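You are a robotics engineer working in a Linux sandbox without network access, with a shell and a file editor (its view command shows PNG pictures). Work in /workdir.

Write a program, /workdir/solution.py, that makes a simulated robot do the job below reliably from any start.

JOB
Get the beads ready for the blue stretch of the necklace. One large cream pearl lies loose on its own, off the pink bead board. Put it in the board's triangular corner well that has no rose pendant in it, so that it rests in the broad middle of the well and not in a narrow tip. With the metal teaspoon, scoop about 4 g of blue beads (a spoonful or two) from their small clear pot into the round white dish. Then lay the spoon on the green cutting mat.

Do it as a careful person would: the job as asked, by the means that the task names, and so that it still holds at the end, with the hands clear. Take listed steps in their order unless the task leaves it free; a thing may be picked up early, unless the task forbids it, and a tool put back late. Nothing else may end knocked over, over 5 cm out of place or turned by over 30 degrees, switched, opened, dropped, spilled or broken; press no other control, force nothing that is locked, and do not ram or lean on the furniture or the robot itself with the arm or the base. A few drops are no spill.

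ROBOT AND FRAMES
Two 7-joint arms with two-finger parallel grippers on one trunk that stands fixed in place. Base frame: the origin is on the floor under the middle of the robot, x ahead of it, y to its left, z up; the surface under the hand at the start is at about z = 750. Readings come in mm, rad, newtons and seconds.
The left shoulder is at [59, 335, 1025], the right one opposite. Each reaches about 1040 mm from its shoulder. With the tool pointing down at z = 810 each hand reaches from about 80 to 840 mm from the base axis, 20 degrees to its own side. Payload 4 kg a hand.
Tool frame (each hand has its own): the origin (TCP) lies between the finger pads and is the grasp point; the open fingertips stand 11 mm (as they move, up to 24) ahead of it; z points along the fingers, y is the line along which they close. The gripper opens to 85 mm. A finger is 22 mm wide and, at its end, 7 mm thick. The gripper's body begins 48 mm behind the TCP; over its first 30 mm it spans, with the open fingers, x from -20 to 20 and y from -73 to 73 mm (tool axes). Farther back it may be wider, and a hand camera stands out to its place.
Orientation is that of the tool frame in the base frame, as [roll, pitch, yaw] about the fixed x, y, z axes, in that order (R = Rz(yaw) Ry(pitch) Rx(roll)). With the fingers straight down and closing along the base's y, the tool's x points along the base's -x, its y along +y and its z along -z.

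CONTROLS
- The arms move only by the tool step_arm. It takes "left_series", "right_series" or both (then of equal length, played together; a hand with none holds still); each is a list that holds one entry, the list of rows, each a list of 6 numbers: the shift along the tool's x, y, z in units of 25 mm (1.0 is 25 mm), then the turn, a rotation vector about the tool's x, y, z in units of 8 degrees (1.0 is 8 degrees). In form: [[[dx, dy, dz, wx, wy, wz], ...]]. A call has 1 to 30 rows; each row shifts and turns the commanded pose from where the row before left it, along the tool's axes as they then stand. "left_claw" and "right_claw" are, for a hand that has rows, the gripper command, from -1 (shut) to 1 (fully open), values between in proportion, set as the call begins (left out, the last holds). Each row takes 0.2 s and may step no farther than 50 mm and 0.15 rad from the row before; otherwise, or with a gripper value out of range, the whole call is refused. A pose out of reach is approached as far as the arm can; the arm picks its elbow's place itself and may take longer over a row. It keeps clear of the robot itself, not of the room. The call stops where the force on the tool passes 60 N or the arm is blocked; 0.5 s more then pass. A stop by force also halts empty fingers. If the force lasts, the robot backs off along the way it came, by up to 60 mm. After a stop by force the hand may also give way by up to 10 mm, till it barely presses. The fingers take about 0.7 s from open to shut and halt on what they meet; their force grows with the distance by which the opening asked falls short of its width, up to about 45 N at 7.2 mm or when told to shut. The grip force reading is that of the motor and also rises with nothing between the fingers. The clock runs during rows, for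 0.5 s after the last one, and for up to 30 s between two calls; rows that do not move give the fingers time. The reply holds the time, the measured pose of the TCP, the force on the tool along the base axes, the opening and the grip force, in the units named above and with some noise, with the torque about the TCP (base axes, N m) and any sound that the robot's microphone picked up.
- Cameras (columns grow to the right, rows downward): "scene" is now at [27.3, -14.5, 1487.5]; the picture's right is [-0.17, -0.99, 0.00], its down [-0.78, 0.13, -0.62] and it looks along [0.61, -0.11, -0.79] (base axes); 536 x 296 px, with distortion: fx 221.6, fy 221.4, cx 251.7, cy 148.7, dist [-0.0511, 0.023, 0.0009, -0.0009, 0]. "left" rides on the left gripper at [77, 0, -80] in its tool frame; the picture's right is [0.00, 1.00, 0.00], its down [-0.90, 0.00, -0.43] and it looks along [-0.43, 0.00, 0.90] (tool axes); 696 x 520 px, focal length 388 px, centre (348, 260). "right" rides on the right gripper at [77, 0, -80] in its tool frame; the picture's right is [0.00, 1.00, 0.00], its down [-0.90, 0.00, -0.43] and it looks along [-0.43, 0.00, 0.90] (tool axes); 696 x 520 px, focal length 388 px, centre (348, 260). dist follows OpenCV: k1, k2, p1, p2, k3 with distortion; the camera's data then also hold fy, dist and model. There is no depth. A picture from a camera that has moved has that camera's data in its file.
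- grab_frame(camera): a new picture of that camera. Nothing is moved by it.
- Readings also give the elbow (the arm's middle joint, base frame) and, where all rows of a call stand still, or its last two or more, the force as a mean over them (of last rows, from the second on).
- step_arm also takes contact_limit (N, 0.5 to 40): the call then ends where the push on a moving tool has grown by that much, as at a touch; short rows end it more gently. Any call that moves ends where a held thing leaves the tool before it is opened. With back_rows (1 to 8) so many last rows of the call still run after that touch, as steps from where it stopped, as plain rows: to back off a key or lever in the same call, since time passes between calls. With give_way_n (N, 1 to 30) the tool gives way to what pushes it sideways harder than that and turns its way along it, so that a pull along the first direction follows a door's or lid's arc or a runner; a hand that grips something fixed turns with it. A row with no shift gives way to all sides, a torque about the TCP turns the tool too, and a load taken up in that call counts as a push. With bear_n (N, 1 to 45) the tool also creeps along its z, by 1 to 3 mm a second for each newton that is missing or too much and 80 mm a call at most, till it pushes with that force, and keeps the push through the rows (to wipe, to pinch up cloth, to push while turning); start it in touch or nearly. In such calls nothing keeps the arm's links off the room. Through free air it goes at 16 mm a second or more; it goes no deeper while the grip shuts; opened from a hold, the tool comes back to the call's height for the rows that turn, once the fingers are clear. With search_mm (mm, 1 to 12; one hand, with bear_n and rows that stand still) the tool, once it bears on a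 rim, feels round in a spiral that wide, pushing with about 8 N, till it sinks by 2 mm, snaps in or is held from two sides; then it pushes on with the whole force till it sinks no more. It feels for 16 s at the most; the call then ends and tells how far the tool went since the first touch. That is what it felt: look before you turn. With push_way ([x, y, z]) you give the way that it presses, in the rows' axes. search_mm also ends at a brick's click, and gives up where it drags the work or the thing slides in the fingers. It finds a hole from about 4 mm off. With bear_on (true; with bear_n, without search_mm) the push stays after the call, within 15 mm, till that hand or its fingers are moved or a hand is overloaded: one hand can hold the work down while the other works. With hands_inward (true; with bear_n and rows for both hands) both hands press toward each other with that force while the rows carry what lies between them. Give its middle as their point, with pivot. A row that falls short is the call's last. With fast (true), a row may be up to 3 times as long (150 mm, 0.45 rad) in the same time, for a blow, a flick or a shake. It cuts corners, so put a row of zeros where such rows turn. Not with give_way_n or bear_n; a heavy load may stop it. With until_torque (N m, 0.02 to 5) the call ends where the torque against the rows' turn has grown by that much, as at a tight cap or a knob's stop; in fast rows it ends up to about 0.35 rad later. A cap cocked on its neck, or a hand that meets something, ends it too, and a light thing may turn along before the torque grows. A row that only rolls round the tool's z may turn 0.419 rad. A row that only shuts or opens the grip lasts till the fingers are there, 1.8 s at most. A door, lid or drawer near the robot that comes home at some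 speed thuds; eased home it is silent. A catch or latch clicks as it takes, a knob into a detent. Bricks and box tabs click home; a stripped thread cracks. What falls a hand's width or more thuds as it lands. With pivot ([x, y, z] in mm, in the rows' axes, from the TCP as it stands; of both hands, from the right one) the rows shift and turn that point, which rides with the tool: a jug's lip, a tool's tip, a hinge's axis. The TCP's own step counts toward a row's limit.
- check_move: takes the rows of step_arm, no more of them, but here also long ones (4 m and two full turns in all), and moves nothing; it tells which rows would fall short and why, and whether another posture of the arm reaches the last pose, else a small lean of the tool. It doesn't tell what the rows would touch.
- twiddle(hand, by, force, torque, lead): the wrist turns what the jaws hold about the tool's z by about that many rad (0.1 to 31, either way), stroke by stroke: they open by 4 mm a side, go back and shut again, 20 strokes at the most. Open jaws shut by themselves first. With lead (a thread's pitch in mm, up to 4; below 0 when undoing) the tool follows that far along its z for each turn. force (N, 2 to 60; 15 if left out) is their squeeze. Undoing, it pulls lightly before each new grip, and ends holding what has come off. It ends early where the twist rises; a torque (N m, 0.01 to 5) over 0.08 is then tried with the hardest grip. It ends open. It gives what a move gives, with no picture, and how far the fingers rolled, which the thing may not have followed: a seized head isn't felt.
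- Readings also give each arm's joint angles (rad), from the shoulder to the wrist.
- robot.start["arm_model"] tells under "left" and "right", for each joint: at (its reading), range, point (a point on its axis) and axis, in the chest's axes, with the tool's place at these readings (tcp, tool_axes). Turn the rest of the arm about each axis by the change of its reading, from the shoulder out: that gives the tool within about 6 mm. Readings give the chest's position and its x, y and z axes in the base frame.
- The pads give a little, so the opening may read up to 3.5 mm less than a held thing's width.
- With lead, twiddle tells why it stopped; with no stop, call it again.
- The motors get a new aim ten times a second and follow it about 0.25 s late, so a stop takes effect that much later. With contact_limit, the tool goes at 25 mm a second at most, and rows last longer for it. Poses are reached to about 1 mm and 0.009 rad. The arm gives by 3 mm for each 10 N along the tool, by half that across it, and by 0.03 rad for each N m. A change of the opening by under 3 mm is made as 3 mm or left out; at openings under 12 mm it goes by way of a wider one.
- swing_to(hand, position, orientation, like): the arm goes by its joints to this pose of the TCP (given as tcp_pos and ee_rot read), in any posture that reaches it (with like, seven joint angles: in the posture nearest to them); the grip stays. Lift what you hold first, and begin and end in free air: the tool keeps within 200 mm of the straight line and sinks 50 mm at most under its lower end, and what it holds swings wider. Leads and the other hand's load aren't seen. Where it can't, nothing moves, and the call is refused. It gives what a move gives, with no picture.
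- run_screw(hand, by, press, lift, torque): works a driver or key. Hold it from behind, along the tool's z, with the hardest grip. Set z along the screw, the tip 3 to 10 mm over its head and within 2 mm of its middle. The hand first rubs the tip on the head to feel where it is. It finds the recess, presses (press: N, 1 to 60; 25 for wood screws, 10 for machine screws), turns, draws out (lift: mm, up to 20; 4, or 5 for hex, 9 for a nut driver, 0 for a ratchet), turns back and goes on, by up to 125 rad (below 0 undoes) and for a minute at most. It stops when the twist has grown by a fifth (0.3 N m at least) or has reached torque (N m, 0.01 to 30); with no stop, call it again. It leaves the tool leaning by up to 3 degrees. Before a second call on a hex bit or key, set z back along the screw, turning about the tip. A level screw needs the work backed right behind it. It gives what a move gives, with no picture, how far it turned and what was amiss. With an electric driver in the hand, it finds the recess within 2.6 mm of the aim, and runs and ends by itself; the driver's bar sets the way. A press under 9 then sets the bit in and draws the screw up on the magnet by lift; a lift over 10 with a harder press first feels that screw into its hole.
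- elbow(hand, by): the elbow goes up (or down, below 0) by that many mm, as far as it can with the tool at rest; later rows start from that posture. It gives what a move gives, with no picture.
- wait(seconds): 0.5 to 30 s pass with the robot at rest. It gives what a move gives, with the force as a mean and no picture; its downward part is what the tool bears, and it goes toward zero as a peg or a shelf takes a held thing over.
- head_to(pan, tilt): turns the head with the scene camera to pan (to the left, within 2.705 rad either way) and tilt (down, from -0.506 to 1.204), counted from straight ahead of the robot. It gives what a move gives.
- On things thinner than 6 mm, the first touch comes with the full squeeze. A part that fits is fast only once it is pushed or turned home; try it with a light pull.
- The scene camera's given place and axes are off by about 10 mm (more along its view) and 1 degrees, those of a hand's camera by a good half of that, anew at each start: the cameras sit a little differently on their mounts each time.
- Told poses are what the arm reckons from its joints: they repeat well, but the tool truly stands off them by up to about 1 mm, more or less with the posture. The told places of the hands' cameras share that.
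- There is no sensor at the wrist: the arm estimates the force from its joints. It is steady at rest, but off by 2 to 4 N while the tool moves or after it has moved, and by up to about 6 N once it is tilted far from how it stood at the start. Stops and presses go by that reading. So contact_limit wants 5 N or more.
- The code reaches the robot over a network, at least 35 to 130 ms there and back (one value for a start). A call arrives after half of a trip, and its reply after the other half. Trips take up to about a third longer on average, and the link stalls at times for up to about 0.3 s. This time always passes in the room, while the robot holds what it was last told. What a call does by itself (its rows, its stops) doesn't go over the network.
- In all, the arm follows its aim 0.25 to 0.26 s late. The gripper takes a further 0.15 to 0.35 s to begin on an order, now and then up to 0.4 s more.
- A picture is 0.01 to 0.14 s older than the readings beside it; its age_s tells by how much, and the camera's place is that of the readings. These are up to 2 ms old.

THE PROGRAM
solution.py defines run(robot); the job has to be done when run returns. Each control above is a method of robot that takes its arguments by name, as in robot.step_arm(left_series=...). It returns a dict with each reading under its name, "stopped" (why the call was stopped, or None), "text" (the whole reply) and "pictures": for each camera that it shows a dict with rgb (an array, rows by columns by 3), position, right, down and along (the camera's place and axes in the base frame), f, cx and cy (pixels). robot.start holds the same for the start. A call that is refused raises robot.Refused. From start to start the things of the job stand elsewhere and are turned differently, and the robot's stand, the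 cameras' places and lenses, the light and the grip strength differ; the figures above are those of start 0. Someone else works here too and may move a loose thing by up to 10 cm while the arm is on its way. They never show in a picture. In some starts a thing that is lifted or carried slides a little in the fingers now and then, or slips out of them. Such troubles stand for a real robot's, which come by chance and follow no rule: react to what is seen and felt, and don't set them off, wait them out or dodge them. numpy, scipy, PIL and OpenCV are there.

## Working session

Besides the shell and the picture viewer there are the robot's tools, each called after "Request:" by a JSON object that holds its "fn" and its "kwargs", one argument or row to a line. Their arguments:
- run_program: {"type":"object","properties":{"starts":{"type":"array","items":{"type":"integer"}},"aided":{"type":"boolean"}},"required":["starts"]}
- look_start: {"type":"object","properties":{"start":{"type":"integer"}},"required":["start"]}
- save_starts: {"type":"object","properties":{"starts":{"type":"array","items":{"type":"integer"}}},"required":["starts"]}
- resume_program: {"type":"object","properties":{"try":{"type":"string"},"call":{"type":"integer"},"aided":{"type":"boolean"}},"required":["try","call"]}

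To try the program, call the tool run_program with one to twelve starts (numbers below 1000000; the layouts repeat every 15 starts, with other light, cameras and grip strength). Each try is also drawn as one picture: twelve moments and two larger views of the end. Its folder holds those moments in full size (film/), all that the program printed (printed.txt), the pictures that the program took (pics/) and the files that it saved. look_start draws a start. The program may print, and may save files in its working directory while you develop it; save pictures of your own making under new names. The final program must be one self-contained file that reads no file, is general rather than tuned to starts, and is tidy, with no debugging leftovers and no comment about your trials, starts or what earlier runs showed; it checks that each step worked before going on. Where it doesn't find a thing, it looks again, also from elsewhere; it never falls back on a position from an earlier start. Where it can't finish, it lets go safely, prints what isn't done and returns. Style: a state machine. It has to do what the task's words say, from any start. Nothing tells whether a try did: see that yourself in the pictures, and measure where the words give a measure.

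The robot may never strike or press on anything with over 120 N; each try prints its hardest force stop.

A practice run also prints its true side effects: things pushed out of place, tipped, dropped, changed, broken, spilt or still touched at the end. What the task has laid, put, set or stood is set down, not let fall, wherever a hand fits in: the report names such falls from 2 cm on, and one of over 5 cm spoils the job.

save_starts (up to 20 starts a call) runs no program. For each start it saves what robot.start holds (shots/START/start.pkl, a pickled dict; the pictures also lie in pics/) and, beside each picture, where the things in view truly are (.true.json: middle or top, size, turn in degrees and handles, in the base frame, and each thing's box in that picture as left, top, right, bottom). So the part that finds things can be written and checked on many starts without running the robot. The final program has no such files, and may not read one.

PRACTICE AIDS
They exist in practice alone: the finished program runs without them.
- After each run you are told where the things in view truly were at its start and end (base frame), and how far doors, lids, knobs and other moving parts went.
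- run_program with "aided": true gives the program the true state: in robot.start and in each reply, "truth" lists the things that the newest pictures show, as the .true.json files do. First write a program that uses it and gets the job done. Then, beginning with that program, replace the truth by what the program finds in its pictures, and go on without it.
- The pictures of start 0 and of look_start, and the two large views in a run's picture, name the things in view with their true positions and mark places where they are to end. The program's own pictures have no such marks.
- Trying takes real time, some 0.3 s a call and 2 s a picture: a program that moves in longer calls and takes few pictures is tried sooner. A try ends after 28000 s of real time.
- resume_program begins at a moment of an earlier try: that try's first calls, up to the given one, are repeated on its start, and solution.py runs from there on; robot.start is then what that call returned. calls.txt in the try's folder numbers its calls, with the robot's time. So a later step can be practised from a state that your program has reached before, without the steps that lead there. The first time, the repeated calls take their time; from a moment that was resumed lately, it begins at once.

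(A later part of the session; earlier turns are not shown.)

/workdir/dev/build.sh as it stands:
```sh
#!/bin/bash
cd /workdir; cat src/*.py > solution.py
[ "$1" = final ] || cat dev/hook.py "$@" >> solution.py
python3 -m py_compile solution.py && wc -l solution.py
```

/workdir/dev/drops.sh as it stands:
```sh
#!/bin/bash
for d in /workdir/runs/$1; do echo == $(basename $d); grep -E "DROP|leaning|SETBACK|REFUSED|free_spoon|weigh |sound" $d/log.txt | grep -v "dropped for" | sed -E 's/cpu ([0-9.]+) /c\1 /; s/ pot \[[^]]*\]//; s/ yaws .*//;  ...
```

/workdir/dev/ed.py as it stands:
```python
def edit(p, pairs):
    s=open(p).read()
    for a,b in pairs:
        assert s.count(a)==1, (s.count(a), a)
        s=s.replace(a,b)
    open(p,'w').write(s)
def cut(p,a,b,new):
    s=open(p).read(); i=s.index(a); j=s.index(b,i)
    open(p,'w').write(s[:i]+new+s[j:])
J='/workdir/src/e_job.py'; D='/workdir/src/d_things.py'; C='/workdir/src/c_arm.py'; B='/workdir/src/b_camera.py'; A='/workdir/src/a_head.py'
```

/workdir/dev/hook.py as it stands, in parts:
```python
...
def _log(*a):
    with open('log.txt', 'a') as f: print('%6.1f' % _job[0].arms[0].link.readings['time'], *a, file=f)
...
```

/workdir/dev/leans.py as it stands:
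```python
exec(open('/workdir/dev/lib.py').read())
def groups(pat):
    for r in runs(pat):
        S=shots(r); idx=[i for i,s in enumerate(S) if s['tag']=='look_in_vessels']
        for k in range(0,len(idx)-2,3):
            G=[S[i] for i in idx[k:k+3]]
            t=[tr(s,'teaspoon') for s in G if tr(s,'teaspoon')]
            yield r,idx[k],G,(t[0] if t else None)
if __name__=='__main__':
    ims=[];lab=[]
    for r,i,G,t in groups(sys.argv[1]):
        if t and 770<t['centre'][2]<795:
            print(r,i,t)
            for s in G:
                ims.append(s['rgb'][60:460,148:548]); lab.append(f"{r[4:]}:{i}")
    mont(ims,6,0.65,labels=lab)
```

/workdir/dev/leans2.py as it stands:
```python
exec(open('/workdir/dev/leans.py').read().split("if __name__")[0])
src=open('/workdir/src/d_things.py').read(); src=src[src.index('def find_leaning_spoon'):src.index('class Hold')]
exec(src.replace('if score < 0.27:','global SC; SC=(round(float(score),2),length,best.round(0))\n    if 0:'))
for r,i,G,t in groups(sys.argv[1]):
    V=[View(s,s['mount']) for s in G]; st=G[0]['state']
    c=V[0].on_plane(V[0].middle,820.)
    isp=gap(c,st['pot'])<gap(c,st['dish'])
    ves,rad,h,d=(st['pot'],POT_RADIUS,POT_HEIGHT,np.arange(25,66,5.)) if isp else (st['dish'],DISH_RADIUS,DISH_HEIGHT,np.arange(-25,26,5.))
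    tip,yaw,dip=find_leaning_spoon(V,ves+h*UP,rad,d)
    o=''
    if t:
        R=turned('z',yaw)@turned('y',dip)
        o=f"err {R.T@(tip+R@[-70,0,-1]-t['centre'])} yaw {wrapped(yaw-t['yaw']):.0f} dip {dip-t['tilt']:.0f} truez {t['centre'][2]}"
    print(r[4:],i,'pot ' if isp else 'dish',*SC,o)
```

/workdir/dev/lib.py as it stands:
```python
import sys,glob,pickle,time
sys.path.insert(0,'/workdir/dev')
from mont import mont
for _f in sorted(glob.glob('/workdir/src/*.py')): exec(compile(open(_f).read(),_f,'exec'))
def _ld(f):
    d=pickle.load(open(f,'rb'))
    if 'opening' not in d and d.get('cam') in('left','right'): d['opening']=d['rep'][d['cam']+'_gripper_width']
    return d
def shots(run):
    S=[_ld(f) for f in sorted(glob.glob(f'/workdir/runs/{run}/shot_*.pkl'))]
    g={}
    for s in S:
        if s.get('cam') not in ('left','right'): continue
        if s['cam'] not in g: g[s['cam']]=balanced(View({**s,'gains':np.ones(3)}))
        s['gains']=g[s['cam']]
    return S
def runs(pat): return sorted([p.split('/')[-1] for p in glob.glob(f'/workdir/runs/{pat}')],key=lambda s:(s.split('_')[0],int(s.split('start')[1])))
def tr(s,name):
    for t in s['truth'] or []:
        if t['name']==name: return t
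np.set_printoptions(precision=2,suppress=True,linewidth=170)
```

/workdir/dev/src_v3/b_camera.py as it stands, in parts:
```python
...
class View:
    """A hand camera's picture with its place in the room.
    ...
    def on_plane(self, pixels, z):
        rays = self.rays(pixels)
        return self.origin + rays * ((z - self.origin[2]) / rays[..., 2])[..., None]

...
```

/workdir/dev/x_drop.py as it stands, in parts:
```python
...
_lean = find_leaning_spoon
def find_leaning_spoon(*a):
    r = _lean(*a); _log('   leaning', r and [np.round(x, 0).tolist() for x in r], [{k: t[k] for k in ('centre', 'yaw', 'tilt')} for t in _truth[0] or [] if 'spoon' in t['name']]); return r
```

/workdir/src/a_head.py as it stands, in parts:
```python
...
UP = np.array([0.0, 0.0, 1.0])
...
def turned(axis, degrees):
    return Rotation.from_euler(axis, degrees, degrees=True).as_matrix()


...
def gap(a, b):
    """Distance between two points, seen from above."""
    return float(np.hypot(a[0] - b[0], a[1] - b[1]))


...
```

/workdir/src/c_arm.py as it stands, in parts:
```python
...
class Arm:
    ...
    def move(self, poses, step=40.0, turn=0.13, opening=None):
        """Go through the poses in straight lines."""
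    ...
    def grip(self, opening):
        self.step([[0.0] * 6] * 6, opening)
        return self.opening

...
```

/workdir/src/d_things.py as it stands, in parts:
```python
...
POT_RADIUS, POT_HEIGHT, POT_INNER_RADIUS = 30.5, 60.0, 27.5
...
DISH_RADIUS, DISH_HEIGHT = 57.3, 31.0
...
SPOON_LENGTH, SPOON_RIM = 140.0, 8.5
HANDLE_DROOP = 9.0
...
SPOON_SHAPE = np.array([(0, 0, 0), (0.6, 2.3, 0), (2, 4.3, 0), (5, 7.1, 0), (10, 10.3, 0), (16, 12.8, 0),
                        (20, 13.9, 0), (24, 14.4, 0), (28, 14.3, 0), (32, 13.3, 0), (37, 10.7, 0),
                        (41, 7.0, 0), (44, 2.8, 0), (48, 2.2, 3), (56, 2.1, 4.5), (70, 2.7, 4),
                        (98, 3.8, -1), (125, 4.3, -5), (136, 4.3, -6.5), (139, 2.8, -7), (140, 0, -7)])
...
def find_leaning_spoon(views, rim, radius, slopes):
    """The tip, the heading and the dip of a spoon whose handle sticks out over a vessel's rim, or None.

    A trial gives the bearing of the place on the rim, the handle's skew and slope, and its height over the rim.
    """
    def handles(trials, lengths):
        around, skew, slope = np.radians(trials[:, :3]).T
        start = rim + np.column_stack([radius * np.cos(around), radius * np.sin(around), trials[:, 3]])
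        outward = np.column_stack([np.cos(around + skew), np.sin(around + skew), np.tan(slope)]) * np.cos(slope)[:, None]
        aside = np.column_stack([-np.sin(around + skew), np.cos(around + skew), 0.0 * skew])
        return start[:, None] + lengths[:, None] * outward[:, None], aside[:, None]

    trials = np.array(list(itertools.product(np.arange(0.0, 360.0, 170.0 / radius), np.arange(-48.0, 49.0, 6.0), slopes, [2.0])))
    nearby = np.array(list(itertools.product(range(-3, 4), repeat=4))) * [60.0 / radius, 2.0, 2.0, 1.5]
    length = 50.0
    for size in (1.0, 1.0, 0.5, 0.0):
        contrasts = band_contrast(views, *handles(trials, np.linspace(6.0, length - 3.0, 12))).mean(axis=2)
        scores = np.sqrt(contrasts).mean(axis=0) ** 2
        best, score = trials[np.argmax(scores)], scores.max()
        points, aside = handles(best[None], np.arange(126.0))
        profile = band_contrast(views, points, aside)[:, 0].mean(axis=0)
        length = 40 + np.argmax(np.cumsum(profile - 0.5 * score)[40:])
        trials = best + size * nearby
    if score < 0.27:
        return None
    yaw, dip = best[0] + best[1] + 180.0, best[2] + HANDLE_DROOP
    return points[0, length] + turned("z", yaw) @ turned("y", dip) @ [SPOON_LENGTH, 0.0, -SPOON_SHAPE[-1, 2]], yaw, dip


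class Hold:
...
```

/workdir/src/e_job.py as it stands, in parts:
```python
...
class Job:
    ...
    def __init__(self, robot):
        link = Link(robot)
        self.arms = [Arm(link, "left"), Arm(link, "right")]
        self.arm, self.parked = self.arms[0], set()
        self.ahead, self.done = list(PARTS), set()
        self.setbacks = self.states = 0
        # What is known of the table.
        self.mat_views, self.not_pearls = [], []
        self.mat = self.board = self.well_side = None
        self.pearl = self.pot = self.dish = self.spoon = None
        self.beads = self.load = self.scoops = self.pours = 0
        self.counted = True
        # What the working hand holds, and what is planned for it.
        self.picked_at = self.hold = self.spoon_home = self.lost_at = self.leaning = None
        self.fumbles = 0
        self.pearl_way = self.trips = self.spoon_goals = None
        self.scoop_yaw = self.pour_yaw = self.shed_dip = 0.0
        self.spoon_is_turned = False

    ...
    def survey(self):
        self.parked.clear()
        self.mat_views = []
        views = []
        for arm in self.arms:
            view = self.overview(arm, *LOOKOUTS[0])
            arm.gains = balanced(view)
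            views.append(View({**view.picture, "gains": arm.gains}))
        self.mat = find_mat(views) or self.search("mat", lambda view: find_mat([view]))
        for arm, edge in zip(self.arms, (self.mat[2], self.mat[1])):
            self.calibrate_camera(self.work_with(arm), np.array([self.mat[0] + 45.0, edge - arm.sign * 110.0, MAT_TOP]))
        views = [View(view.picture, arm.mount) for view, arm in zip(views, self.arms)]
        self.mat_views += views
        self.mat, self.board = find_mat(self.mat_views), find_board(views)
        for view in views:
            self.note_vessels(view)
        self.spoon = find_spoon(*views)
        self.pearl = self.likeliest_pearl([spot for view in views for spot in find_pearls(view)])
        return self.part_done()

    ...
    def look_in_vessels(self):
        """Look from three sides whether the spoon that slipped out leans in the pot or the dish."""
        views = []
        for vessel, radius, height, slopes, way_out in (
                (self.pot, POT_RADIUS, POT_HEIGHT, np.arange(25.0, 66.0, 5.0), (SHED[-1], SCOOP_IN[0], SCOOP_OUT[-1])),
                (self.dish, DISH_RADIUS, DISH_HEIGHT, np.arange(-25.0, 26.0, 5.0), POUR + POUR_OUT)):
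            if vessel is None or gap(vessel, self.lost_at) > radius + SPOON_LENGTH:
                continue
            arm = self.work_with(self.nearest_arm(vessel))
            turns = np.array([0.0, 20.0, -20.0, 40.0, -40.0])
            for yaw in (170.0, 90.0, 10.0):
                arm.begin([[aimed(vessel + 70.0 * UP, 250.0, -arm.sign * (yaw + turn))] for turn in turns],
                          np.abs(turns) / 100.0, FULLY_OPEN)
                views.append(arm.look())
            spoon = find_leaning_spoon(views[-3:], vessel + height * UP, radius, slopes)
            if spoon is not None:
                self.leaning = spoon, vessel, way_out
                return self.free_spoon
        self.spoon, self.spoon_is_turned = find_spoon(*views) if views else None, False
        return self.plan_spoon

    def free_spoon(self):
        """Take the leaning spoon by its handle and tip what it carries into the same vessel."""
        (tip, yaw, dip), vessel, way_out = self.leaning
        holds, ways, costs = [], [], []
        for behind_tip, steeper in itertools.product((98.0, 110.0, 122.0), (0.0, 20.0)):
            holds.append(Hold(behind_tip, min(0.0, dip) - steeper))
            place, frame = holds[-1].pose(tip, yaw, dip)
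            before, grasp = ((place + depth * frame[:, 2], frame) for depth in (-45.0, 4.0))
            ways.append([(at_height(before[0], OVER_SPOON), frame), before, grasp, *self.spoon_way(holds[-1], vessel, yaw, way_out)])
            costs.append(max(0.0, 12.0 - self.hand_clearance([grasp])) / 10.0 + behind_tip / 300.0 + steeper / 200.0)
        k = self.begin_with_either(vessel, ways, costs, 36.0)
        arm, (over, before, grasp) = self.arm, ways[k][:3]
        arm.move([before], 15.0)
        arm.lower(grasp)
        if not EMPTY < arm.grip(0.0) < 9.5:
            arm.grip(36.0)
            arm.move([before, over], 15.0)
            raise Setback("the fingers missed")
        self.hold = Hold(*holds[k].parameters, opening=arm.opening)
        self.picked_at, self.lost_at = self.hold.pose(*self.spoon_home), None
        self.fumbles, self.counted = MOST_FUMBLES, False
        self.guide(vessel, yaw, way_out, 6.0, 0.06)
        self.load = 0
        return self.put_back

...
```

Request:
{"fn": "run_program", "kwargs": {
  "starts": [0,1,2,3,5,6,13],
  "aided": true
}}

```text
start 0: the program ran to its end; ended at 593 s after 329 calls; force stops 0; side effects: none; picture: runs/029_start0/film.png
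truly, at the start (base frame, mm): 8 mm cream pearl bead middle [600.0, -210.0, 754.0], turned -90.0 degrees; bead board corner well top [744.0, -142.0, 755.0], turned -90.0 degrees; teaspoon middle [517.0, 340.0, 757.0], turned 59.0 degrees; pot of blue beads middle [591.0, -285.0, 780.0], turned 110.0 degrees; sorting dish middle [424.0, 78.0, 766.0], turned -162.0 degrees; cutting mat middle [868.0, -50.0, 751.0], turned -90.0 degrees; rose pendant middle [730.0, 15.0, 769.0], turned -90.0 degrees; beading line spool middle [821.0, 166.0, 773.0], turned -90.0 degrees
truly, at the end (base frame, mm): bead board corner well top [743.0, -141.0, 755.0], turned -90.0 degrees; teaspoon middle [716.0, 160.0, 760.0], turned 60.0 degrees; pot of blue beads middle [593.0, -291.0, 780.0], turned 105.0 degrees; sorting dish middle [424.0, 78.0, 766.0], turned -162.0 degrees; cutting mat middle [868.0, -50.0, 751.0], turned -90.0 degrees
truly, parts that move: 4 mm silver ring lid turns from 0 (shut) to 105 (open) degrees: -0 at the start, -0 to -0 on the way, -0 at the end; 4 mm gold ring lid turns from 0 (shut) to 105 (open) degrees: -0 at the start, -0 to -0 on the way, -0 at the end; 5 mm silver ring lid turns from 0 (shut) to 105 (open) degrees: -0 at the start, -0 to -0 on the way, -0 at the end; 5 mm gold ring lid turns from 0 (shut) to 105 (open) degrees: -0 at the start, -0 to -0 on the way, -0 at the end; 6 mm silver ring lid turns from 0 (shut) to 105 (open) degrees: -0 at the start, -0 to -0 on the way, -0 at the end; 6 mm gold ring lid turns from 0 (shut) to 105 (open) degrees: -0 at the start, -0 to -0 on the way, -0 at the end; 7 mm silver ring lid turns from 0 (shut) to 105 (open) degrees: -0 at the start, -0 to -0 on the way, -0 at the end; bead organiser lid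 turns from 0 (shut) to 110 (open) degrees: -0 at the start, -0 to -0 on the way, -0 at the end
take_spoon: the spoon is not where it was seen
take_spoon: stopped in row 6 (right hand): the held thing left the tool; the commanded pose is now the measured one
scoop: dropped for practice
pour: dropped for practice
take_spoon: stopped in row 4 (right hand): the held thing left the tool; the commanded pose is now the measured one
The job is done; the dish holds 18 beads, about 4.1 g.

start 1: the program ran to its end; ended at 396 s after 237 calls; force stops 0; side effects: none; picture: runs/029_start1/film.png
truly, at the start (base frame, mm): 8 mm cream pearl bead middle [600.0, -160.0, 754.0], turned -90.0 degrees; bead board corner well top [744.0, -92.0, 755.0], turned -90.0 degrees; teaspoon middle [519.0, 431.0, 757.0], turned 120.0 degrees; pot of blue beads middle [423.0, 91.0, 780.0], turned -178.0 degrees; sorting dish middle [564.0, 126.0, 766.0], turned -16.0 degrees; cutting mat middle [868.0, 0.0, 751.0], turned -90.0 degrees; rose pendant middle [730.0, 65.0, 769.0], turned -90.0 degrees; beading line spool middle [821.0, 216.0, 773.0], turned -90.0 degrees
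truly, at the end (base frame, mm): 8 mm cream pearl bead middle [743.0, -94.0, 759.0], turned -90.0 degrees; bead board corner well top [745.0, -93.0, 755.0], turned -89.0 degrees; teaspoon middle [730.0, 194.0, 760.0], turned -45.0 degrees; pot of blue beads middle [425.0, 94.0, 780.0], turned 179.0 degrees; sorting dish middle [563.0, 123.0, 766.0], turned -17.0 degrees; cutting mat middle [868.0, 0.0, 751.0], turned -90.0 degrees
truly, parts that move: 4 mm silver ring lid turns from 0 (shut) to 105 (open) degrees: -0 at the start, -0 to -0 on the way, -0 at the end; 4 mm gold ring lid turns from 0 (shut) to 105 (open) degrees: -0 at the start, -0 to -0 on the way, -0 at the end; 5 mm silver ring lid turns from 0 (shut) to 105 (open) degrees: -0 at the start, -0 to -0 on the way, -0 at the end; 5 mm gold ring lid turns from 0 (shut) to 105 (open) degrees: -0 at the start, -0 to -0 on the way, -0 at the end; 6 mm silver ring lid turns from 0 (shut) to 105 (open) degrees: -0 at the start, -0 to -0 on the way, -0 at the end; 6 mm gold ring lid turns from 0 (shut) to 105 (open) degrees: -0 at the start, -0 to -0 on the way, -0 at the end; 7 mm silver ring lid turns from 0 (shut) to 105 (open) degrees: -0 at the start, -0 to -0 on the way, -0 at the end; beading line end turns from 0 (shut) to 150 (open) degrees: 0 at the start, 0 to 0 on the way, 0 at the end
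take_spoon: the spoon is not where it was seen
scoop: dropped for practice
pour: dropped for practice
The job is done; the dish holds 16 beads, about 3.7 g.

start 2: the program ran to its end; ended at 861 s after 490 calls; force stops 0; side effects: none; picture: runs/029_start2/film.png
truly, at the start (base frame, mm): 8 mm cream pearl bead middle [500.0, -160.0, 754.0], turned -90.0 degrees; bead board corner well top [644.0, -92.0, 755.0], turned -90.0 degrees; teaspoon middle [481.0, 440.0, 757.0], turned 57.0 degrees; pot of blue beads middle [470.0, 74.0, 780.0], turned 87.0 degrees; sorting dish middle [345.0, 124.0, 766.0], turned -16.0 degrees; cutting mat middle [768.0, 0.0, 751.0], turned -90.0 degrees; beading line spool middle [721.0, 216.0, 773.0], turned -90.0 degrees; 8 mm pink pearl bead middle [747.0, -235.0, 758.0], turned -122.0 degrees; rose pendant middle [630.0, 65.0, 769.0], turned -90.0 degrees; gold eye pin middle [716.0, -6.0, 756.0], turned -90.0 degrees; 8 mm purple pearl bead middle [750.0, -284.0, 758.0], turned -86.0 degrees; 8 mm purple pearl bead middle [747.0, -293.0, 758.0], turned -171.0 degrees; bead design board middle [766.0, -7.0, 759.0], turned -90.0 degrees; 10 mm pink pearl bead middle [787.0, -253.0, 759.0], turned -88.0 degrees; 10 mm pink pearl bead middle [792.0, -238.0, 759.0], turned -43.0 degrees; 10 mm pink pearl bead middle [799.0, -230.0, 759.0], turned -167.0 degrees
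truly, at the end (base frame, mm): bead board corner well top [645.0, -93.0, 755.0], turned -89.0 degrees; teaspoon middle [386.0, 65.0, 784.0], turned 124.0 degrees; pot of blue beads middle [465.0, 80.0, 780.0], turned 91.0 degrees; sorting dish middle [346.0, 123.0, 766.0], turned -16.0 degrees; cutting mat middle [768.0, 0.0, 751.0], turned -90.0 degrees; gift box lid middle [600.0, 820.0, 758.0], turned -94.0 degrees; gift box middle [640.0, 700.0, 764.0], turned -84.0 degrees
truly, parts that move: 4 mm silver ring lid turns from 0 (shut) to 105 (open) degrees: -0 at the start, -0 to -0 on the way, -0 at the end; 4 mm gold ring lid turns from 0 (shut) to 105 (open) degrees: -0 at the start, -0 to -0 on the way, -0 at the end; 5 mm silver ring lid turns from 0 (shut) to 105 (open) degrees: -0 at the start, -0 to -0 on the way, -0 at the end; 5 mm gold ring lid turns from 0 (shut) to 105 (open) degrees: -0 at the start, -0 to -0 on the way, -0 at the end; 6 mm silver ring lid turns from 0 (shut) to 105 (open) degrees: -0 at the start, -0 to -0 on the way, -0 at the end; 6 mm gold ring lid turns from 0 (shut) to 105 (open) degrees: -0 at the start, -0 to -0 on the way, -0 at the end; 7 mm silver ring lid turns from 0 (shut) to 105 (open) degrees: -0 at the start, -0 to -0 on the way, -0 at the end
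scoop: dropped for practice
take_spoon: stopped in row 4 (right hand): the held thing left the tool; the commanded pose is now the measured one
pour: dropped for practice
free_spoon: the fingers missed
free_spoon: the fingers missed
free_spoon: the fingers missed
free_spoon: the fingers missed
free_spoon: the fingers missed
free_spoon: the fingers missed
free_spoon: the fingers missed
free_spoon: the fingers missed
free_spoon: the fingers missed
free_spoon: the fingers missed
free_spoon: the fingers missed
free_spoon: the fingers missed
free_spoon: the fingers missed
free_spoon: the fingers missed
free_spoon: the fingers missed
free_spoon: the fingers missed
free_spoon: the fingers missed
Not done: the dish is not seen to hold about 4 g of beads; the spoon is not seen to lie on the mat.

start 3: the program ran to its end; ended at 430 s after 255 calls; force stops 0; side effects: none; picture: runs/029_start3/film.png
truly, at the start (base frame, mm): 8 mm cream pearl bead middle [550.0, -260.0, 754.0], turned -90.0 degrees; bead board corner well top [694.0, -192.0, 755.0], turned -90.0 degrees; teaspoon middle [360.0, 374.0, 757.0], turned 113.0 degrees; pot of blue beads middle [415.0, -191.0, 780.0], turned -102.0 degrees; sorting dish middle [509.0, -13.0, 766.0], turned 46.0 degrees; cutting mat middle [818.0, -100.0, 751.0], turned -90.0 degrees; cream pearl bead middle [711.0, -162.0, 766.0], turned 136.0 degrees; cream pearl bead middle [714.0, -166.0, 766.0], turned -95.0 degrees; blue pearl bead middle [708.0, -157.0, 766.0], turned 46.0 degrees; blue pearl bead middle [718.0, -171.0, 766.0], turned -62.0 degrees; cream pearl bead middle [705.0, -153.0, 766.0], turned -89.0 degrees; cream pearl bead middle [722.0, -175.0, 766.0], turned -98.0 degrees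; cream pearl bead middle [702.0, -147.0, 766.0], turned -87.0 degrees; blue pearl bead middle [700.0, -142.0, 766.0], turned -74.0 degrees; cream pearl bead middle [698.0, -137.0, 766.0], turned -100.0 degrees; pliers middle [678.0, -538.0, 758.0], turned -20.0 degrees
truly, at the end (base frame, mm): bead board corner well top [694.0, -193.0, 755.0], turned -90.0 degrees; teaspoon middle [696.0, -310.0, 760.0], turned 29.0 degrees; pot of blue beads middle [415.0, -191.0, 780.0], turned -102.0 degrees; sorting dish middle [510.0, -16.0, 766.0], turned 45.0 degrees; cutting mat middle [818.0, -100.0, 751.0], turned -90.0 degrees
truly, parts that move: 4 mm silver ring lid turns from 0 (shut) to 105 (open) degrees: -0 at the start, -0 to -0 on the way, -0 at the end; 4 mm gold ring lid turns from 0 (shut) to 105 (open) degrees: -0 at the start, -0 to -0 on the way, -0 at the end; 5 mm silver ring lid turns from 0 (shut) to 105 (open) degrees: -0 at the start, -0 to -0 on the way, -0 at the end; 5 mm gold ring lid turns from 0 (shut) to 105 (open) degrees: -0 at the start, -0 to -0 on the way, -0 at the end; 6 mm silver ring lid turns from 0 (shut) to 105 (open) degrees: -0 at the start, -0 to -0 on the way, -0 at the end; 6 mm gold ring lid turns from 0 (shut) to 105 (open) degrees: -0 at the start, -0 to -0 on the way, -0 at the end; 7 mm silver ring lid turns from 0 (shut) to 105 (open) degrees: -0 at the start, -0 to -0 on the way, -0 at the end; beading line end turns from 0 (shut) to 150 (open) degrees: 0 at the start, 0 to 0 on the way, 0 at the end
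take_spoon: the spoon is not where it was seen
scoop: dropped for practice
pour: dropped for practice
The job is done; the dish holds 17 beads, about 3.9 g.

start 5: the program ran to its end; ended at 533 s after 313 calls; force stops 0; side effects: none; picture: runs/029_start5/film.png
truly, at the start (base frame, mm): 8 mm cream pearl bead middle [550.0, -210.0, 754.0], turned -90.0 degrees; bead board corner well top [694.0, -142.0, 755.0], turned -90.0 degrees; teaspoon middle [406.0, 266.0, 757.0], turned -143.0 degrees; pot of blue beads middle [392.0, -174.0, 780.0], turned -34.0 degrees; sorting dish middle [398.0, -21.0, 766.0], turned -89.0 degrees; cutting mat middle [818.0, -50.0, 751.0], turned -90.0 degrees; rose pendant middle [680.0, 15.0, 769.0], turned -90.0 degrees; pliers middle [678.0, -488.0, 758.0], turned -20.0 degrees; cream pearl bead middle [714.0, -116.0, 766.0], turned -95.0 degrees; cream pearl bead middle [699.0, -26.0, 766.0], turned -77.0 degrees; cream pearl bead middle [711.0, -112.0, 766.0], turned 136.0 degrees; blue pearl bead middle [708.0, -107.0, 766.0], turned 46.0 degrees; cream pearl bead middle [697.0, -31.0, 766.0], turned -74.0 degrees; cream pearl bead middle [705.0, -103.0, 766.0], turned -89.0 degrees; blue pearl bead middle [695.0, -37.0, 766.0], turned -120.0 degrees; beading line spool middle [771.0, 166.0, 773.0], turned -90.0 degrees
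truly, at the end (base frame, mm): bead board corner well top [694.0, -143.0, 755.0], turned -89.0 degrees; teaspoon middle [680.0, 144.0, 760.0], turned -45.0 degrees; pot of blue beads middle [390.0, -174.0, 780.0], turned -33.0 degrees; sorting dish middle [399.0, -19.0, 766.0], turned -90.0 degrees; cutting mat middle [818.0, -50.0, 751.0], turned -90.0 degrees
truly, parts that move: 4 mm silver ring lid turns from 0 (shut) to 105 (open) degrees: -0 at the start, -0 to -0 on the way, -0 at the end; 4 mm gold ring lid turns from 0 (shut) to 105 (open) degrees: -0 at the start, -0 to -0 on the way, -0 at the end; 5 mm silver ring lid turns from 0 (shut) to 105 (open) degrees: -0 at the start, -0 to -0 on the way, -0 at the end; 5 mm gold ring lid turns from 0 (shut) to 105 (open) degrees: -0 at the start, -0 to -0 on the way, -0 at the end; 6 mm silver ring lid turns from 0 (shut) to 105 (open) degrees: -0 at the start, -0 to -0 on the way, -0 at the end; 6 mm gold ring lid turns from 0 (shut) to 105 (open) degrees: -0 at the start, -0 to -0 on the way, -0 at the end; 7 mm silver ring lid turns from 0 (shut) to 105 (open) degrees: -0 at the start, -0 to -0 on the way, -0 at the end; bead organiser lid turns from 0 (shut) to 110 (open) degrees: -0 at the start, -0 to -0 on the way, -0 at the end
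scoop: dropped for practice
pour: dropped for practice
The job is done; the dish holds 18 beads, about 4.1 g.

start 6: the program ran to its end; ended at 427 s after 256 calls; force stops 0; side effects: none; picture: runs/029_start6/film.png
truly, at the start (base frame, mm): 8 mm cream pearl bead middle [550.0, -210.0, 754.0], turned -90.0 degrees; bead board corner well top [694.0, -142.0, 755.0], turned -90.0 degrees; teaspoon middle [490.0, 416.0, 757.0], turned -95.0 degrees; pot of blue beads middle [354.0, -178.0, 780.0], turned -50.0 degrees; sorting dish middle [439.0, 195.0, 766.0], turned 10.0 degrees; cutting mat middle [818.0, -50.0, 751.0], turned -90.0 degrees; rose pendant middle [680.0, 15.0, 769.0], turned -90.0 degrees; pliers middle [678.0, -488.0, 758.0], turned -20.0 degrees; 8 mm purple pearl bead middle [804.0, -349.0, 758.0], turned -43.0 degrees; 8 mm purple pearl bead middle [806.0, -357.0, 758.0], turned -139.0 degrees; beading line spool middle [771.0, 166.0, 773.0], turned -90.0 degrees; 10 mm pink pearl bead middle [837.0, -303.0, 759.0], turned -88.0 degrees; bead design board middle [816.0, -57.0, 759.0], turned -90.0 degrees; 10 mm pink pearl bead middle [842.0, -288.0, 759.0], turned -43.0 degrees; 10 mm pink pearl bead middle [849.0, -280.0, 759.0], turned -167.0 degrees; 10 mm pink pearl bead middle [848.0, -303.0, 759.0], turned 36.0 degrees
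truly, at the end (base frame, mm): 8 mm cream pearl bead middle [692.0, -144.0, 759.0], turned -91.0 degrees; bead board corner well top [694.0, -143.0, 755.0], turned -89.0 degrees; teaspoon middle [680.0, 144.0, 760.0], turned -45.0 degrees; pot of blue beads middle [349.0, -189.0, 780.0], turned -45.0 degrees; sorting dish middle [439.0, 197.0, 766.0], turned 10.0 degrees; cutting mat middle [818.0, -50.0, 751.0], turned -90.0 degrees
truly, parts that move: bead organiser lid turns from 0 (shut) to 110 (open) degrees: -0 at the start, -0 to -0 on the way, -0 at the end; 4 mm silver ring lid turns from 0 (shut) to 105 (open) degrees: -0 at the start, -0 to -0 on the way, -0 at the end; 4 mm gold ring lid turns from 0 (shut) to 105 (open) degrees: -0 at the start, -0 to -0 on the way, -0 at the end; 5 mm silver ring lid turns from 0 (shut) to 105 (open) degrees: -0 at the start, -0 to -0 on the way, -0 at the end; 5 mm gold ring lid turns from 0 (shut) to 105 (open) degrees: -0 at the start, -0 to -0 on the way, -0 at the end; 6 mm silver ring lid turns from 0 (shut) to 105 (open) degrees: -0 at the start, -0 to -0 on the way, -0 at the end; 6 mm gold ring lid turns from 0 (shut) to 105 (open) degrees: -0 at the start, -0 to -0 on the way, -0 at the end; 7 mm silver ring lid turns from 0 (shut) to 105 (open) degrees: -0 at the start, -0 to -0 on the way, -0 at the end
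scoop: dropped for practice
pour: dropped for practice
put_back: the left hand fell short of its aim
The job is done; the dish holds 16 beads, about 3.7 g.

start 13: the program ran to its end; ended at 956 s after 526 calls; force stops 0; side effects: none; picture: runs/029_start13/film.png
truly, at the start (base frame, mm): 8 mm cream pearl bead middle [550.0, -210.0, 754.0], turned -90.0 degrees; bead board corner well top [694.0, -142.0, 755.0], turned -90.0 degrees; teaspoon middle [491.0, 348.0, 757.0], turned -10.0 degrees; pot of blue beads middle [534.0, -27.0, 780.0], turned -6.0 degrees; sorting dish middle [490.0, 90.0, 766.0], turned -90.0 degrees; cutting mat middle [818.0, -50.0, 751.0], turned -90.0 degrees; cream pearl bead middle [693.0, -65.0, 766.0], turned -93.0 degrees; cream pearl bead middle [694.0, -48.0, 766.0], turned -162.0 degrees; gold lobster clasp middle [721.0, -74.0, 766.0], turned -76.0 degrees; cream pearl bead middle [699.0, -26.0, 766.0], turned -77.0 degrees; rose pendant middle [680.0, 15.0, 769.0], turned -90.0 degrees; gold eye pin middle [763.0, -62.0, 756.0], turned 84.0 degrees; gold head pin middle [756.0, -45.0, 756.0], turned -102.0 degrees; gold eye pin middle [766.0, -57.0, 756.0], turned -90.0 degrees; gold head pin middle [772.0, -54.0, 756.0], turned -86.0 degrees; gold head pin middle [776.0, -58.0, 756.0], turned -91.0 degrees
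truly, at the end (base frame, mm): bead board corner well top [694.0, -143.0, 755.0], turned -90.0 degrees; teaspoon middle [502.0, 69.0, 777.0], turned 102.0 degrees; pot of blue beads middle [533.0, -24.0, 780.0], turned -6.0 degrees; sorting dish middle [490.0, 90.0, 766.0], turned -90.0 degrees; cutting mat middle [818.0, -50.0, 751.0], turned -90.0 degrees
truly, parts that move: 4 mm silver ring lid turns from 0 (shut) to 105 (open) degrees: -0 at the start, -0 to -0 on the way, -0 at the end; 4 mm gold ring lid turns from 0 (shut) to 105 (open) degrees: -0 at the start, -0 to -0 on the way, -0 at the end; 5 mm silver ring lid turns from 0 (shut) to 105 (open) degrees: -0 at the start, -0 to -0 on the way, -0 at the end; 5 mm gold ring lid turns from 0 (shut) to 105 (open) degrees: -0 at the start, -0 to -0 on the way, -0 at the end; 6 mm silver ring lid turns from 0 (shut) to 105 (open) degrees: -0 at the start, -0 to -0 on the way, -0 at the end; 6 mm gold ring lid turns from 0 (shut) to 105 (open) degrees: -0 at the start, -0 to -0 on the way, -0 at the end; beading line end turns from 0 (shut) to 150 (open) degrees: 0 at the start, 0 to 0 on the way, 0 at the end
take_spoon: the spoon is not where it was seen
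scoop: dropped for practice
pour: dropped for practice
free_spoon: the fingers missed
free_spoon: the fingers missed
free_spoon: the fingers missed
free_spoon: the fingers missed
free_spoon: the fingers missed
free_spoon: the fingers missed
free_spoon: the fingers missed
free_spoon: the fingers missed
free_spoon: the fingers missed
free_spoon: the fingers missed
free_spoon: the fingers missed
free_spoon: the fingers missed
free_spoon: the fingers missed
free_spoon: the fingers missed
free_spoon: the fingers missed
free_spoon: the fingers missed
free_spoon: the fingers missed
Not done: the dish is not seen to hold about 4 g of beads; the spoon is not seen to lie on the mat.
```

```bash
cd /workdir && dev/drops.sh '029*' | awk '/==/{n=0} {n++; if(n<13) print}'; python dev/leans2.py '029*' | awk '{c[$1]++; if (c[$1]<7) print}'
```

```text
== 029_start0
 110.1 SETBACK the spoon is not where it was seen
 155.2 SETBACK stopped in row 6 (right hand): the held thing left the tool
 215.8 DROP at (25, 34, 28)
 235.3    leaning [[582, -267, 763], 468, 44] [{'centre': [598, -315, 812], 'yaw': 109, 'tilt': 45}]
 258.1 free_spoon right c0.1 s31 hold [98, 0, 0, 0] w 7.8 beads 0
 322.5 DROP at (10, 21, 36)
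 348.4    leaning [[431, 84, 754], 463, 22] [{'centre': [446, 22, 781], 'yaw': 103, 'tilt': 22}]
 375.1 free_spoon left c0.1 s42 hold [98, 0, 0, 0] w 7.8 beads 0
 417.2 SETBACK stopped in row 4 (right hand): the held thing left the tool
 467.9 weigh right c0.2 s52 hold [98.5, -1.8, -1, -0] w 7 beads 13
 523.8 weigh right c0.2 s61 hold [87.6, 2.9, -0.3, 0] w 7 beads 15
== 029_start1
 126.3 SETBACK the spoon is not where it was seen
 171.4 DROP at (17, 57, 8)
 195.8    leaning [[427, 109, 761], 435, 44] [{'centre': [415, 61, 812], 'yaw': 77, 'tilt': 42}]
 217.3 free_spoon left c0.1 s28 hold [98, 0, 0, 0] w 7.7 beads 0
 276 DROP at (-8, 20, 72)
 299.9    leaning None [{'centre': [551, 51, 783], 'yaw': 76, 'tilt': 18}]
 312    leaning [[566, 116, 761], 436, 18] [{'centre': [551, 51, 783], 'yaw': 76, 'tilt': 18}]
 337 free_spoon left c0.1 s42 hold [98, 0, 0, 0] w 7.7 beads 0
 374.5 weigh left c0.2 s49 hold [97.9, -1.1, -0.2, 0] w 7.7 beads 16
== 029_start13
 146.8 SETBACK the spoon is not where it was seen
 238.6 DROP at above
 257.3    leaning [[530, -22, 753], 463, 55] [{'centre': [540, -59, 812], 'yaw': 99, 'tilt': 52}]
 279.1 free_spoon right c0.1 s30 hold [98, 0, 0, 0] w 7.6 beads 0
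 343.7 DROP at (30, 76, 0)
 362.5    leaning [[531, 15, 792], 270, 82] [{'centre': [502, 69, 777], 'yaw': 102, 'tilt': 15}]
 380 SETBACK the fingers missed
 380 free_spoon right c0 s41 w 36 beads 0
 398.3    leaning [[531, 15, 793], 275, 82] [{'centre': [503, 69, 777], 'yaw': 102, 'tilt': 15}]
 415.7 SETBACK the fingers missed
 415.7 free_spoon right c0 s44 w 36 beads 0
== 029_start2
 132.5 DROP at (25, 34, 28)
 157.5    leaning [[459, 82, 748], 483, 54] [{'centre': [480, 52, 809], 'yaw': 120, 'tilt': 48}]
 185.3 free_spoon left c0.1 s25 hold [110, -20, 0, 0] w 8.4 beads 0
 224.9 SETBACK stopped in row 4 (right hand): the held thing left the tool
 298.9 DROP at (0, 34, 35)
 323.3    leaning [[425, 70, 794], 380, 82] [{'centre': [386, 65, 784], 'yaw': 124, 'tilt': 25}]
 339.3 SETBACK the fingers missed
 339.3 free_spoon left c0 s39 w 36 beads 0
 355.5    leaning [[425, 71, 796], 380, 81] [{'centre': [386, 65, 784], 'yaw': 124, 'tilt': 25}]
 371.6 SETBACK the fingers missed
 371.6 free_spoon left c0 s42 w 36 beads 0
== 029_start3
 106.6 SETBACK the spoon is not where it was seen
 156.6 DROP at above
 176    leaning [[414, -179, 756], 459, 50] [{'centre': [421, -223, 812], 'yaw': 99, 'tilt': 49}]
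 198.2 free_spoon right c0.1 s28 hold [98, 0, 0, 0] w 7.6 beads 0
 260.8 DROP at (-8, 20, 72)
 280    leaning [[513, -17, 758], 465, 22] [{'centre': [531, -79, 783], 'yaw': 104, 'tilt': 24}]
 306.1 free_spoon right c0.1 s39 hold [98, 0, 0, 0] w 7.6 beads 0
 346 weigh right c0.2 s46 hold [96.8, -1.5, 0.6, -0] w 7.6 beads 13
 409.9 weigh right c0.2 s56 hold [97.8, -1, 0.2, -0] w 7.6 beads 17
== 029_start5
 127.4 DROP at above
 153.3    leaning [[391, -187, 752], 242, 51] [{'centre': [409, -150, 809], 'yaw': -119, 'tilt': 47}]
 177.1 free_spoon right c0.1 s25 hold [98, 0, 0, 0] w 7.6 beads 0
 242.6 DROP at (-4, 20, 56)
 272.5    leaning [[398, -7, 754], 238, 26] [{'centre': [431, 46, 785], 'yaw': -122, 'tilt': 26}]
 307.7 free_spoon right c0.1 s36 hold [98, -20, 0, 0] w 7.6 beads 0
 359.8 weigh left c0.2 s43 hold [95.3, -2.8, 1, 0] w 7.6 beads 11
 419.5 weigh left c0.2 s53 hold [96.9, -3.4, 0.1, 0] w 7.6 beads 14
 471 weigh left c0.2 s62 hold [97.2, -5.9, 0, 0] w 7.6 beads 15
 512.6 weigh left c0.2 s70 hold [97.1, -8.4, 0, 0] w 7.6 beads 18
== 029_start6
 134.9 DROP at (25, 34, 28)
 159.6    leaning [[347, -195, 752], 253, 50] [{'centre': [361, -155, 810], 'yaw': -105, 'tilt': 45}]
 189.5 free_spoon right c0.1 s25 hold [98, 0, 0, 0] w 7.6 beads 0
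 263.4 DROP at (-8, 20, 72)
 281.3    leaning [[427, 209, 754], 249, 25] [{'centre': [450, 267, 784], 'yaw': -111, 'tilt': 25}]
 306.7 free_spoon left c0.1 s36 hold [98, -20, 0, 0] w 7.6 beads 0
 312.5 SETBACK the left hand fell short of its aim
 351.9 weigh left c0.2 s44 hold [95.8, -2.7, -1, 0] w 7.6 beads 15
 407.1 weigh left c0.2 s53 hold [96.3, -4.7, 0.1, 0] w 7.6 beads 16
start0 28 pot  0.56 67 [285.   3.  35.   6.] err [ 1.48 -0.4  -1.88] yaw 0 dip -1 truez 813.0
start0 39 dish 0.6 73 [291.  -8.  13.   3.] err [-0.78  0.31 -1.92] yaw 0 dip 0 truez 781.0
start1 25 pot  0.43 70 [254.   1.  35.   4.] err [ 0.45  0.48 -3.26] yaw -2 dip 2 truez 812.0
start1 36 pot  0.22 56 [  7. -61.  51.   3.] err [35.8  51.48 93.3 ] yaw 50 dip 42 truez 783.0
start1 39 dish 0.62 88 [261.  -5.   9.   3.] err [-0.08  0.49 -1.51] yaw 0 dip 0 truez 783.0
start2 22 pot  0.46 64 [293.  10.  45.   2.] err [ 0.76  0.87 -7.2 ] yaw 3 dip 6 truez 809.0
start2 36 pot  0.29 125 [191.   9.  73.   2.] err [-74.53  -9.22  37.73] yaw -104 dip 57 truez 784.0
start2 39 pot  0.28 125 [189.  11.  72.   4.] err [-75.79  -6.88  38.84] yaw -104 dip 56 truez 784.0
start2 42 pot  0.31 125 [191.   3.  72.   7.] err [-78.71  -4.17  39.6 ] yaw -110 dip 56 truez 784.0
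start2 45 pot  0.28 125 [189.  13.  73.   1.] err [-73.77  -8.56  37.76] yaw -102 dip 57 truez 784.0
start2 48 pot  0.29 125 [191.   5.  72.   8.] err [-79.47  -5.86  39.54] yaw -108 dip 56 truez 784.0
start3 25 pot  0.61 69 [280.  -1.  41.   4.] err [ 2.35  0.56 -1.87] yaw -0 dip 1 truez 812.0
start3 36 dish 0.61 81 [289.  -4.  13.   4.] err [-0.45  1.16 -0.38] yaw 1 dip -2 truez 783.0
start5 22 pot  0.49 71 [50. 12. 42. -1.] err [ 0.94  0.38 -5.38] yaw 1 dip 4 truez 810.0
start5 33 dish 0.59 88 [64. -6. 17.  3.] err [-0.79  0.51 -1.29] yaw -0 dip 0 truez 785.0
start6 22 pot  0.54 62 [75. -2. 41.  4.] err [ 3.06 -1.21 -5.44] yaw -2 dip 5 truez 811.0
start6 33 dish 0.58 87 [ 86. -17.  16.   2.] err [-0.46 -0.19 -1.5 ] yaw -0 dip 0 truez 784.0
start13 27 pot  0.52 73 [279.   4.  46.   1.] err [ 0.98  1.53 -2.33] yaw 4 dip 3 truez 812.0
start13 38 pot  0.31 125 [95. -5. 73.  0.] err [-77.66  28.59  55.  ] yaw 168 dip 67 truez 777.0
start13 41 pot  0.31 125 [92.  3. 73.  1.] err [-78.09  23.38  57.3 ] yaw 173 dip 67 truez 777.0
start13 44 pot  0.3 125 [92.  3. 72.  1.] err [-76.69  23.29  58.7 ] yaw 173 dip 66 truez 777.0
start13 47 pot  0.32 125 [95. -5. 73. -2.] err [-75.43  27.59  54.69] yaw 168 dip 67 truez 777.0
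start13 50 pot  0.31 125 [89.  6. 73. -2.] err [-74.34  25.88  57.01] yaw 173 dip 67 truez 777.0
```

```bash
cd /workdir && cat > /tmp/e.py <<'E'
exec(open('/workdir/dev/ed.py').read())
edit(D,[('def find_leaning_spoon(','def leaning_match('),
('''"""The tip, the heading and the dip of a spoon whose handle sticks out over a vessel's rim, or None.''',
 '''"""The score, the tip, the heading and the dip of what looks most like the spoon leaning on a vessel's rim.'''),
('''    if score < 0.27:
        return None
    yaw, dip = best[0] + best[1] + 180.0, best[2] + HANDLE_DROOP
    return points[0, length] + turned("z", yaw) @ turned("y", dip) @ [SPOON_LENGTH, 0.0, -SPOON_SHAPE[-1, 2]], yaw, dip
''','''    yaw, dip = best[0] + best[1] + 180.0, best[2] + HANDLE_DROOP
    tip = points[0, length] + turned("z", yaw) @ turned("y", dip) @ [SPOON_LENGTH, 0.0, -SPOON_SHAPE[-1, 2]]
    return score * (length < 115), tip, yaw, dip
''')])
edit(J,[('''        views = []
        for vessel, radius''','''        views, matches = [], []
        for vessel, radius'''),
('np.arange(25.0, 66.0, 5.0)','np.arange(25.0, 61.0, 5.0)'),
('''            spoon = find_leaning_spoon(views[-3:], vessel + height * UP, radius, slopes)
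            if spoon is not None:
                self.leaning = spoon, vessel, way_out
                return self.free_spoon
''','''            score, tip, yaw, dip = leaning_match(views[-3:], vessel + height * UP, radius, slopes)
            if score > 0.28 and all(np.linalg.norm(tip - other) > 8.0 for other in self.not_spoons):
                matches.append((score, tip, yaw, dip, vessel, way_out))
        if matches:
            self.leaning = max(matches, key=lambda match: match[0])[1:]
            return self.free_spoon
'''),
('(tip, yaw, dip), vessel, way_out = self.leaning','tip, yaw, dip, vessel, way_out = self.leaning'),
('''            arm.grip(36.0)
            arm.move([before, over], 15.0)
''','''            self.not_spoons.append(tip)
            arm.grip(36.0)
            arm.move([before, over], 15.0)
'''),
('self.mat_views, self.not_pearls = [], []','self.mat_views, self.not_pearls, self.not_spoons = [], [], []'),
])
s=open('/workdir/dev/x_drop.py').read()
s=s[:s.index('_lean = ')]+'''_lean = leaning_match
def leaning_match(*a):
    r = _lean(*a); _log('   leaning', [np.round(x, 2 * (k == 0)).tolist() for k, x in enumerate(r)], [{k: t[k] for k in ('centre', 'yaw', 'tilt')} for t in _truth[0] or [] if 'spoon' in t['name']]); return r
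'''
open('/workdir/dev/x_drop.py','w').write(s)
E
python /tmp/e.py; dev/build.sh dev/x_drop.py; cat > dev/leans2.py <<'E'
exec(open('/workdir/dev/leans.py').read().split("if __name__")[0])
n={}
for r,i,G,t in groups(sys.argv[1]):
    n[r]=n.get(r,0)+1
    if n[r]>6: continue
    V=[View(s,s['mount']) for s in G]; st=G[0]['state']
    c=V[0].on_plane(V[0].middle,820.)
    isp=gap(c,st['pot'])<gap(c,st['dish'])
    ves,rad,h,d=(st['pot'],POT_RADIUS,POT_HEIGHT,np.arange(25,61,5.)) if isp else (st['dish'],DISH_RADIUS,DISH_HEIGHT,np.arange(-25,26,5.))
    sc,tip,yaw,dip=leaning_match(V,ves+h*UP,rad,d)
    R=turned('z',yaw)@turned('y',dip)
    e=np.linalg.norm(tip+R@[-70,0,-1]-t['centre']) if t else -1
    print(f"{'P' if isp else 'D'}{sc:.2f}/{e:.0f}",end=' ')
print()
E
python dev/leans2.py '02[89]*'
```

```text
1823 solution.py
P0.60/3 P0.63/6 D0.52/2 D0.53/7 P0.57/7 D0.00/242 D0.00/242 P0.59/4 P0.16/91 P0.20/101 P0.51/4 D0.10/224 P0.58/7 D0.60/1 P0.34/8 P0.36/5 D0.13/85 D0.52/3 P0.56/2 D0.60/2 P0.43/3 P0.22/112 D0.62/2 P0.46/7 P0.20/61 P0.24/60 P0.00/70 P0.00/67 P0.23/58 P0.61/3 D0.61/1 P0.49/5 D0.59/2 P0.54/6 D0.58/2 P0.52/3 P0.26/75 P0.27/75 P0.00/92 P0.25/63 P0.26/59 
```

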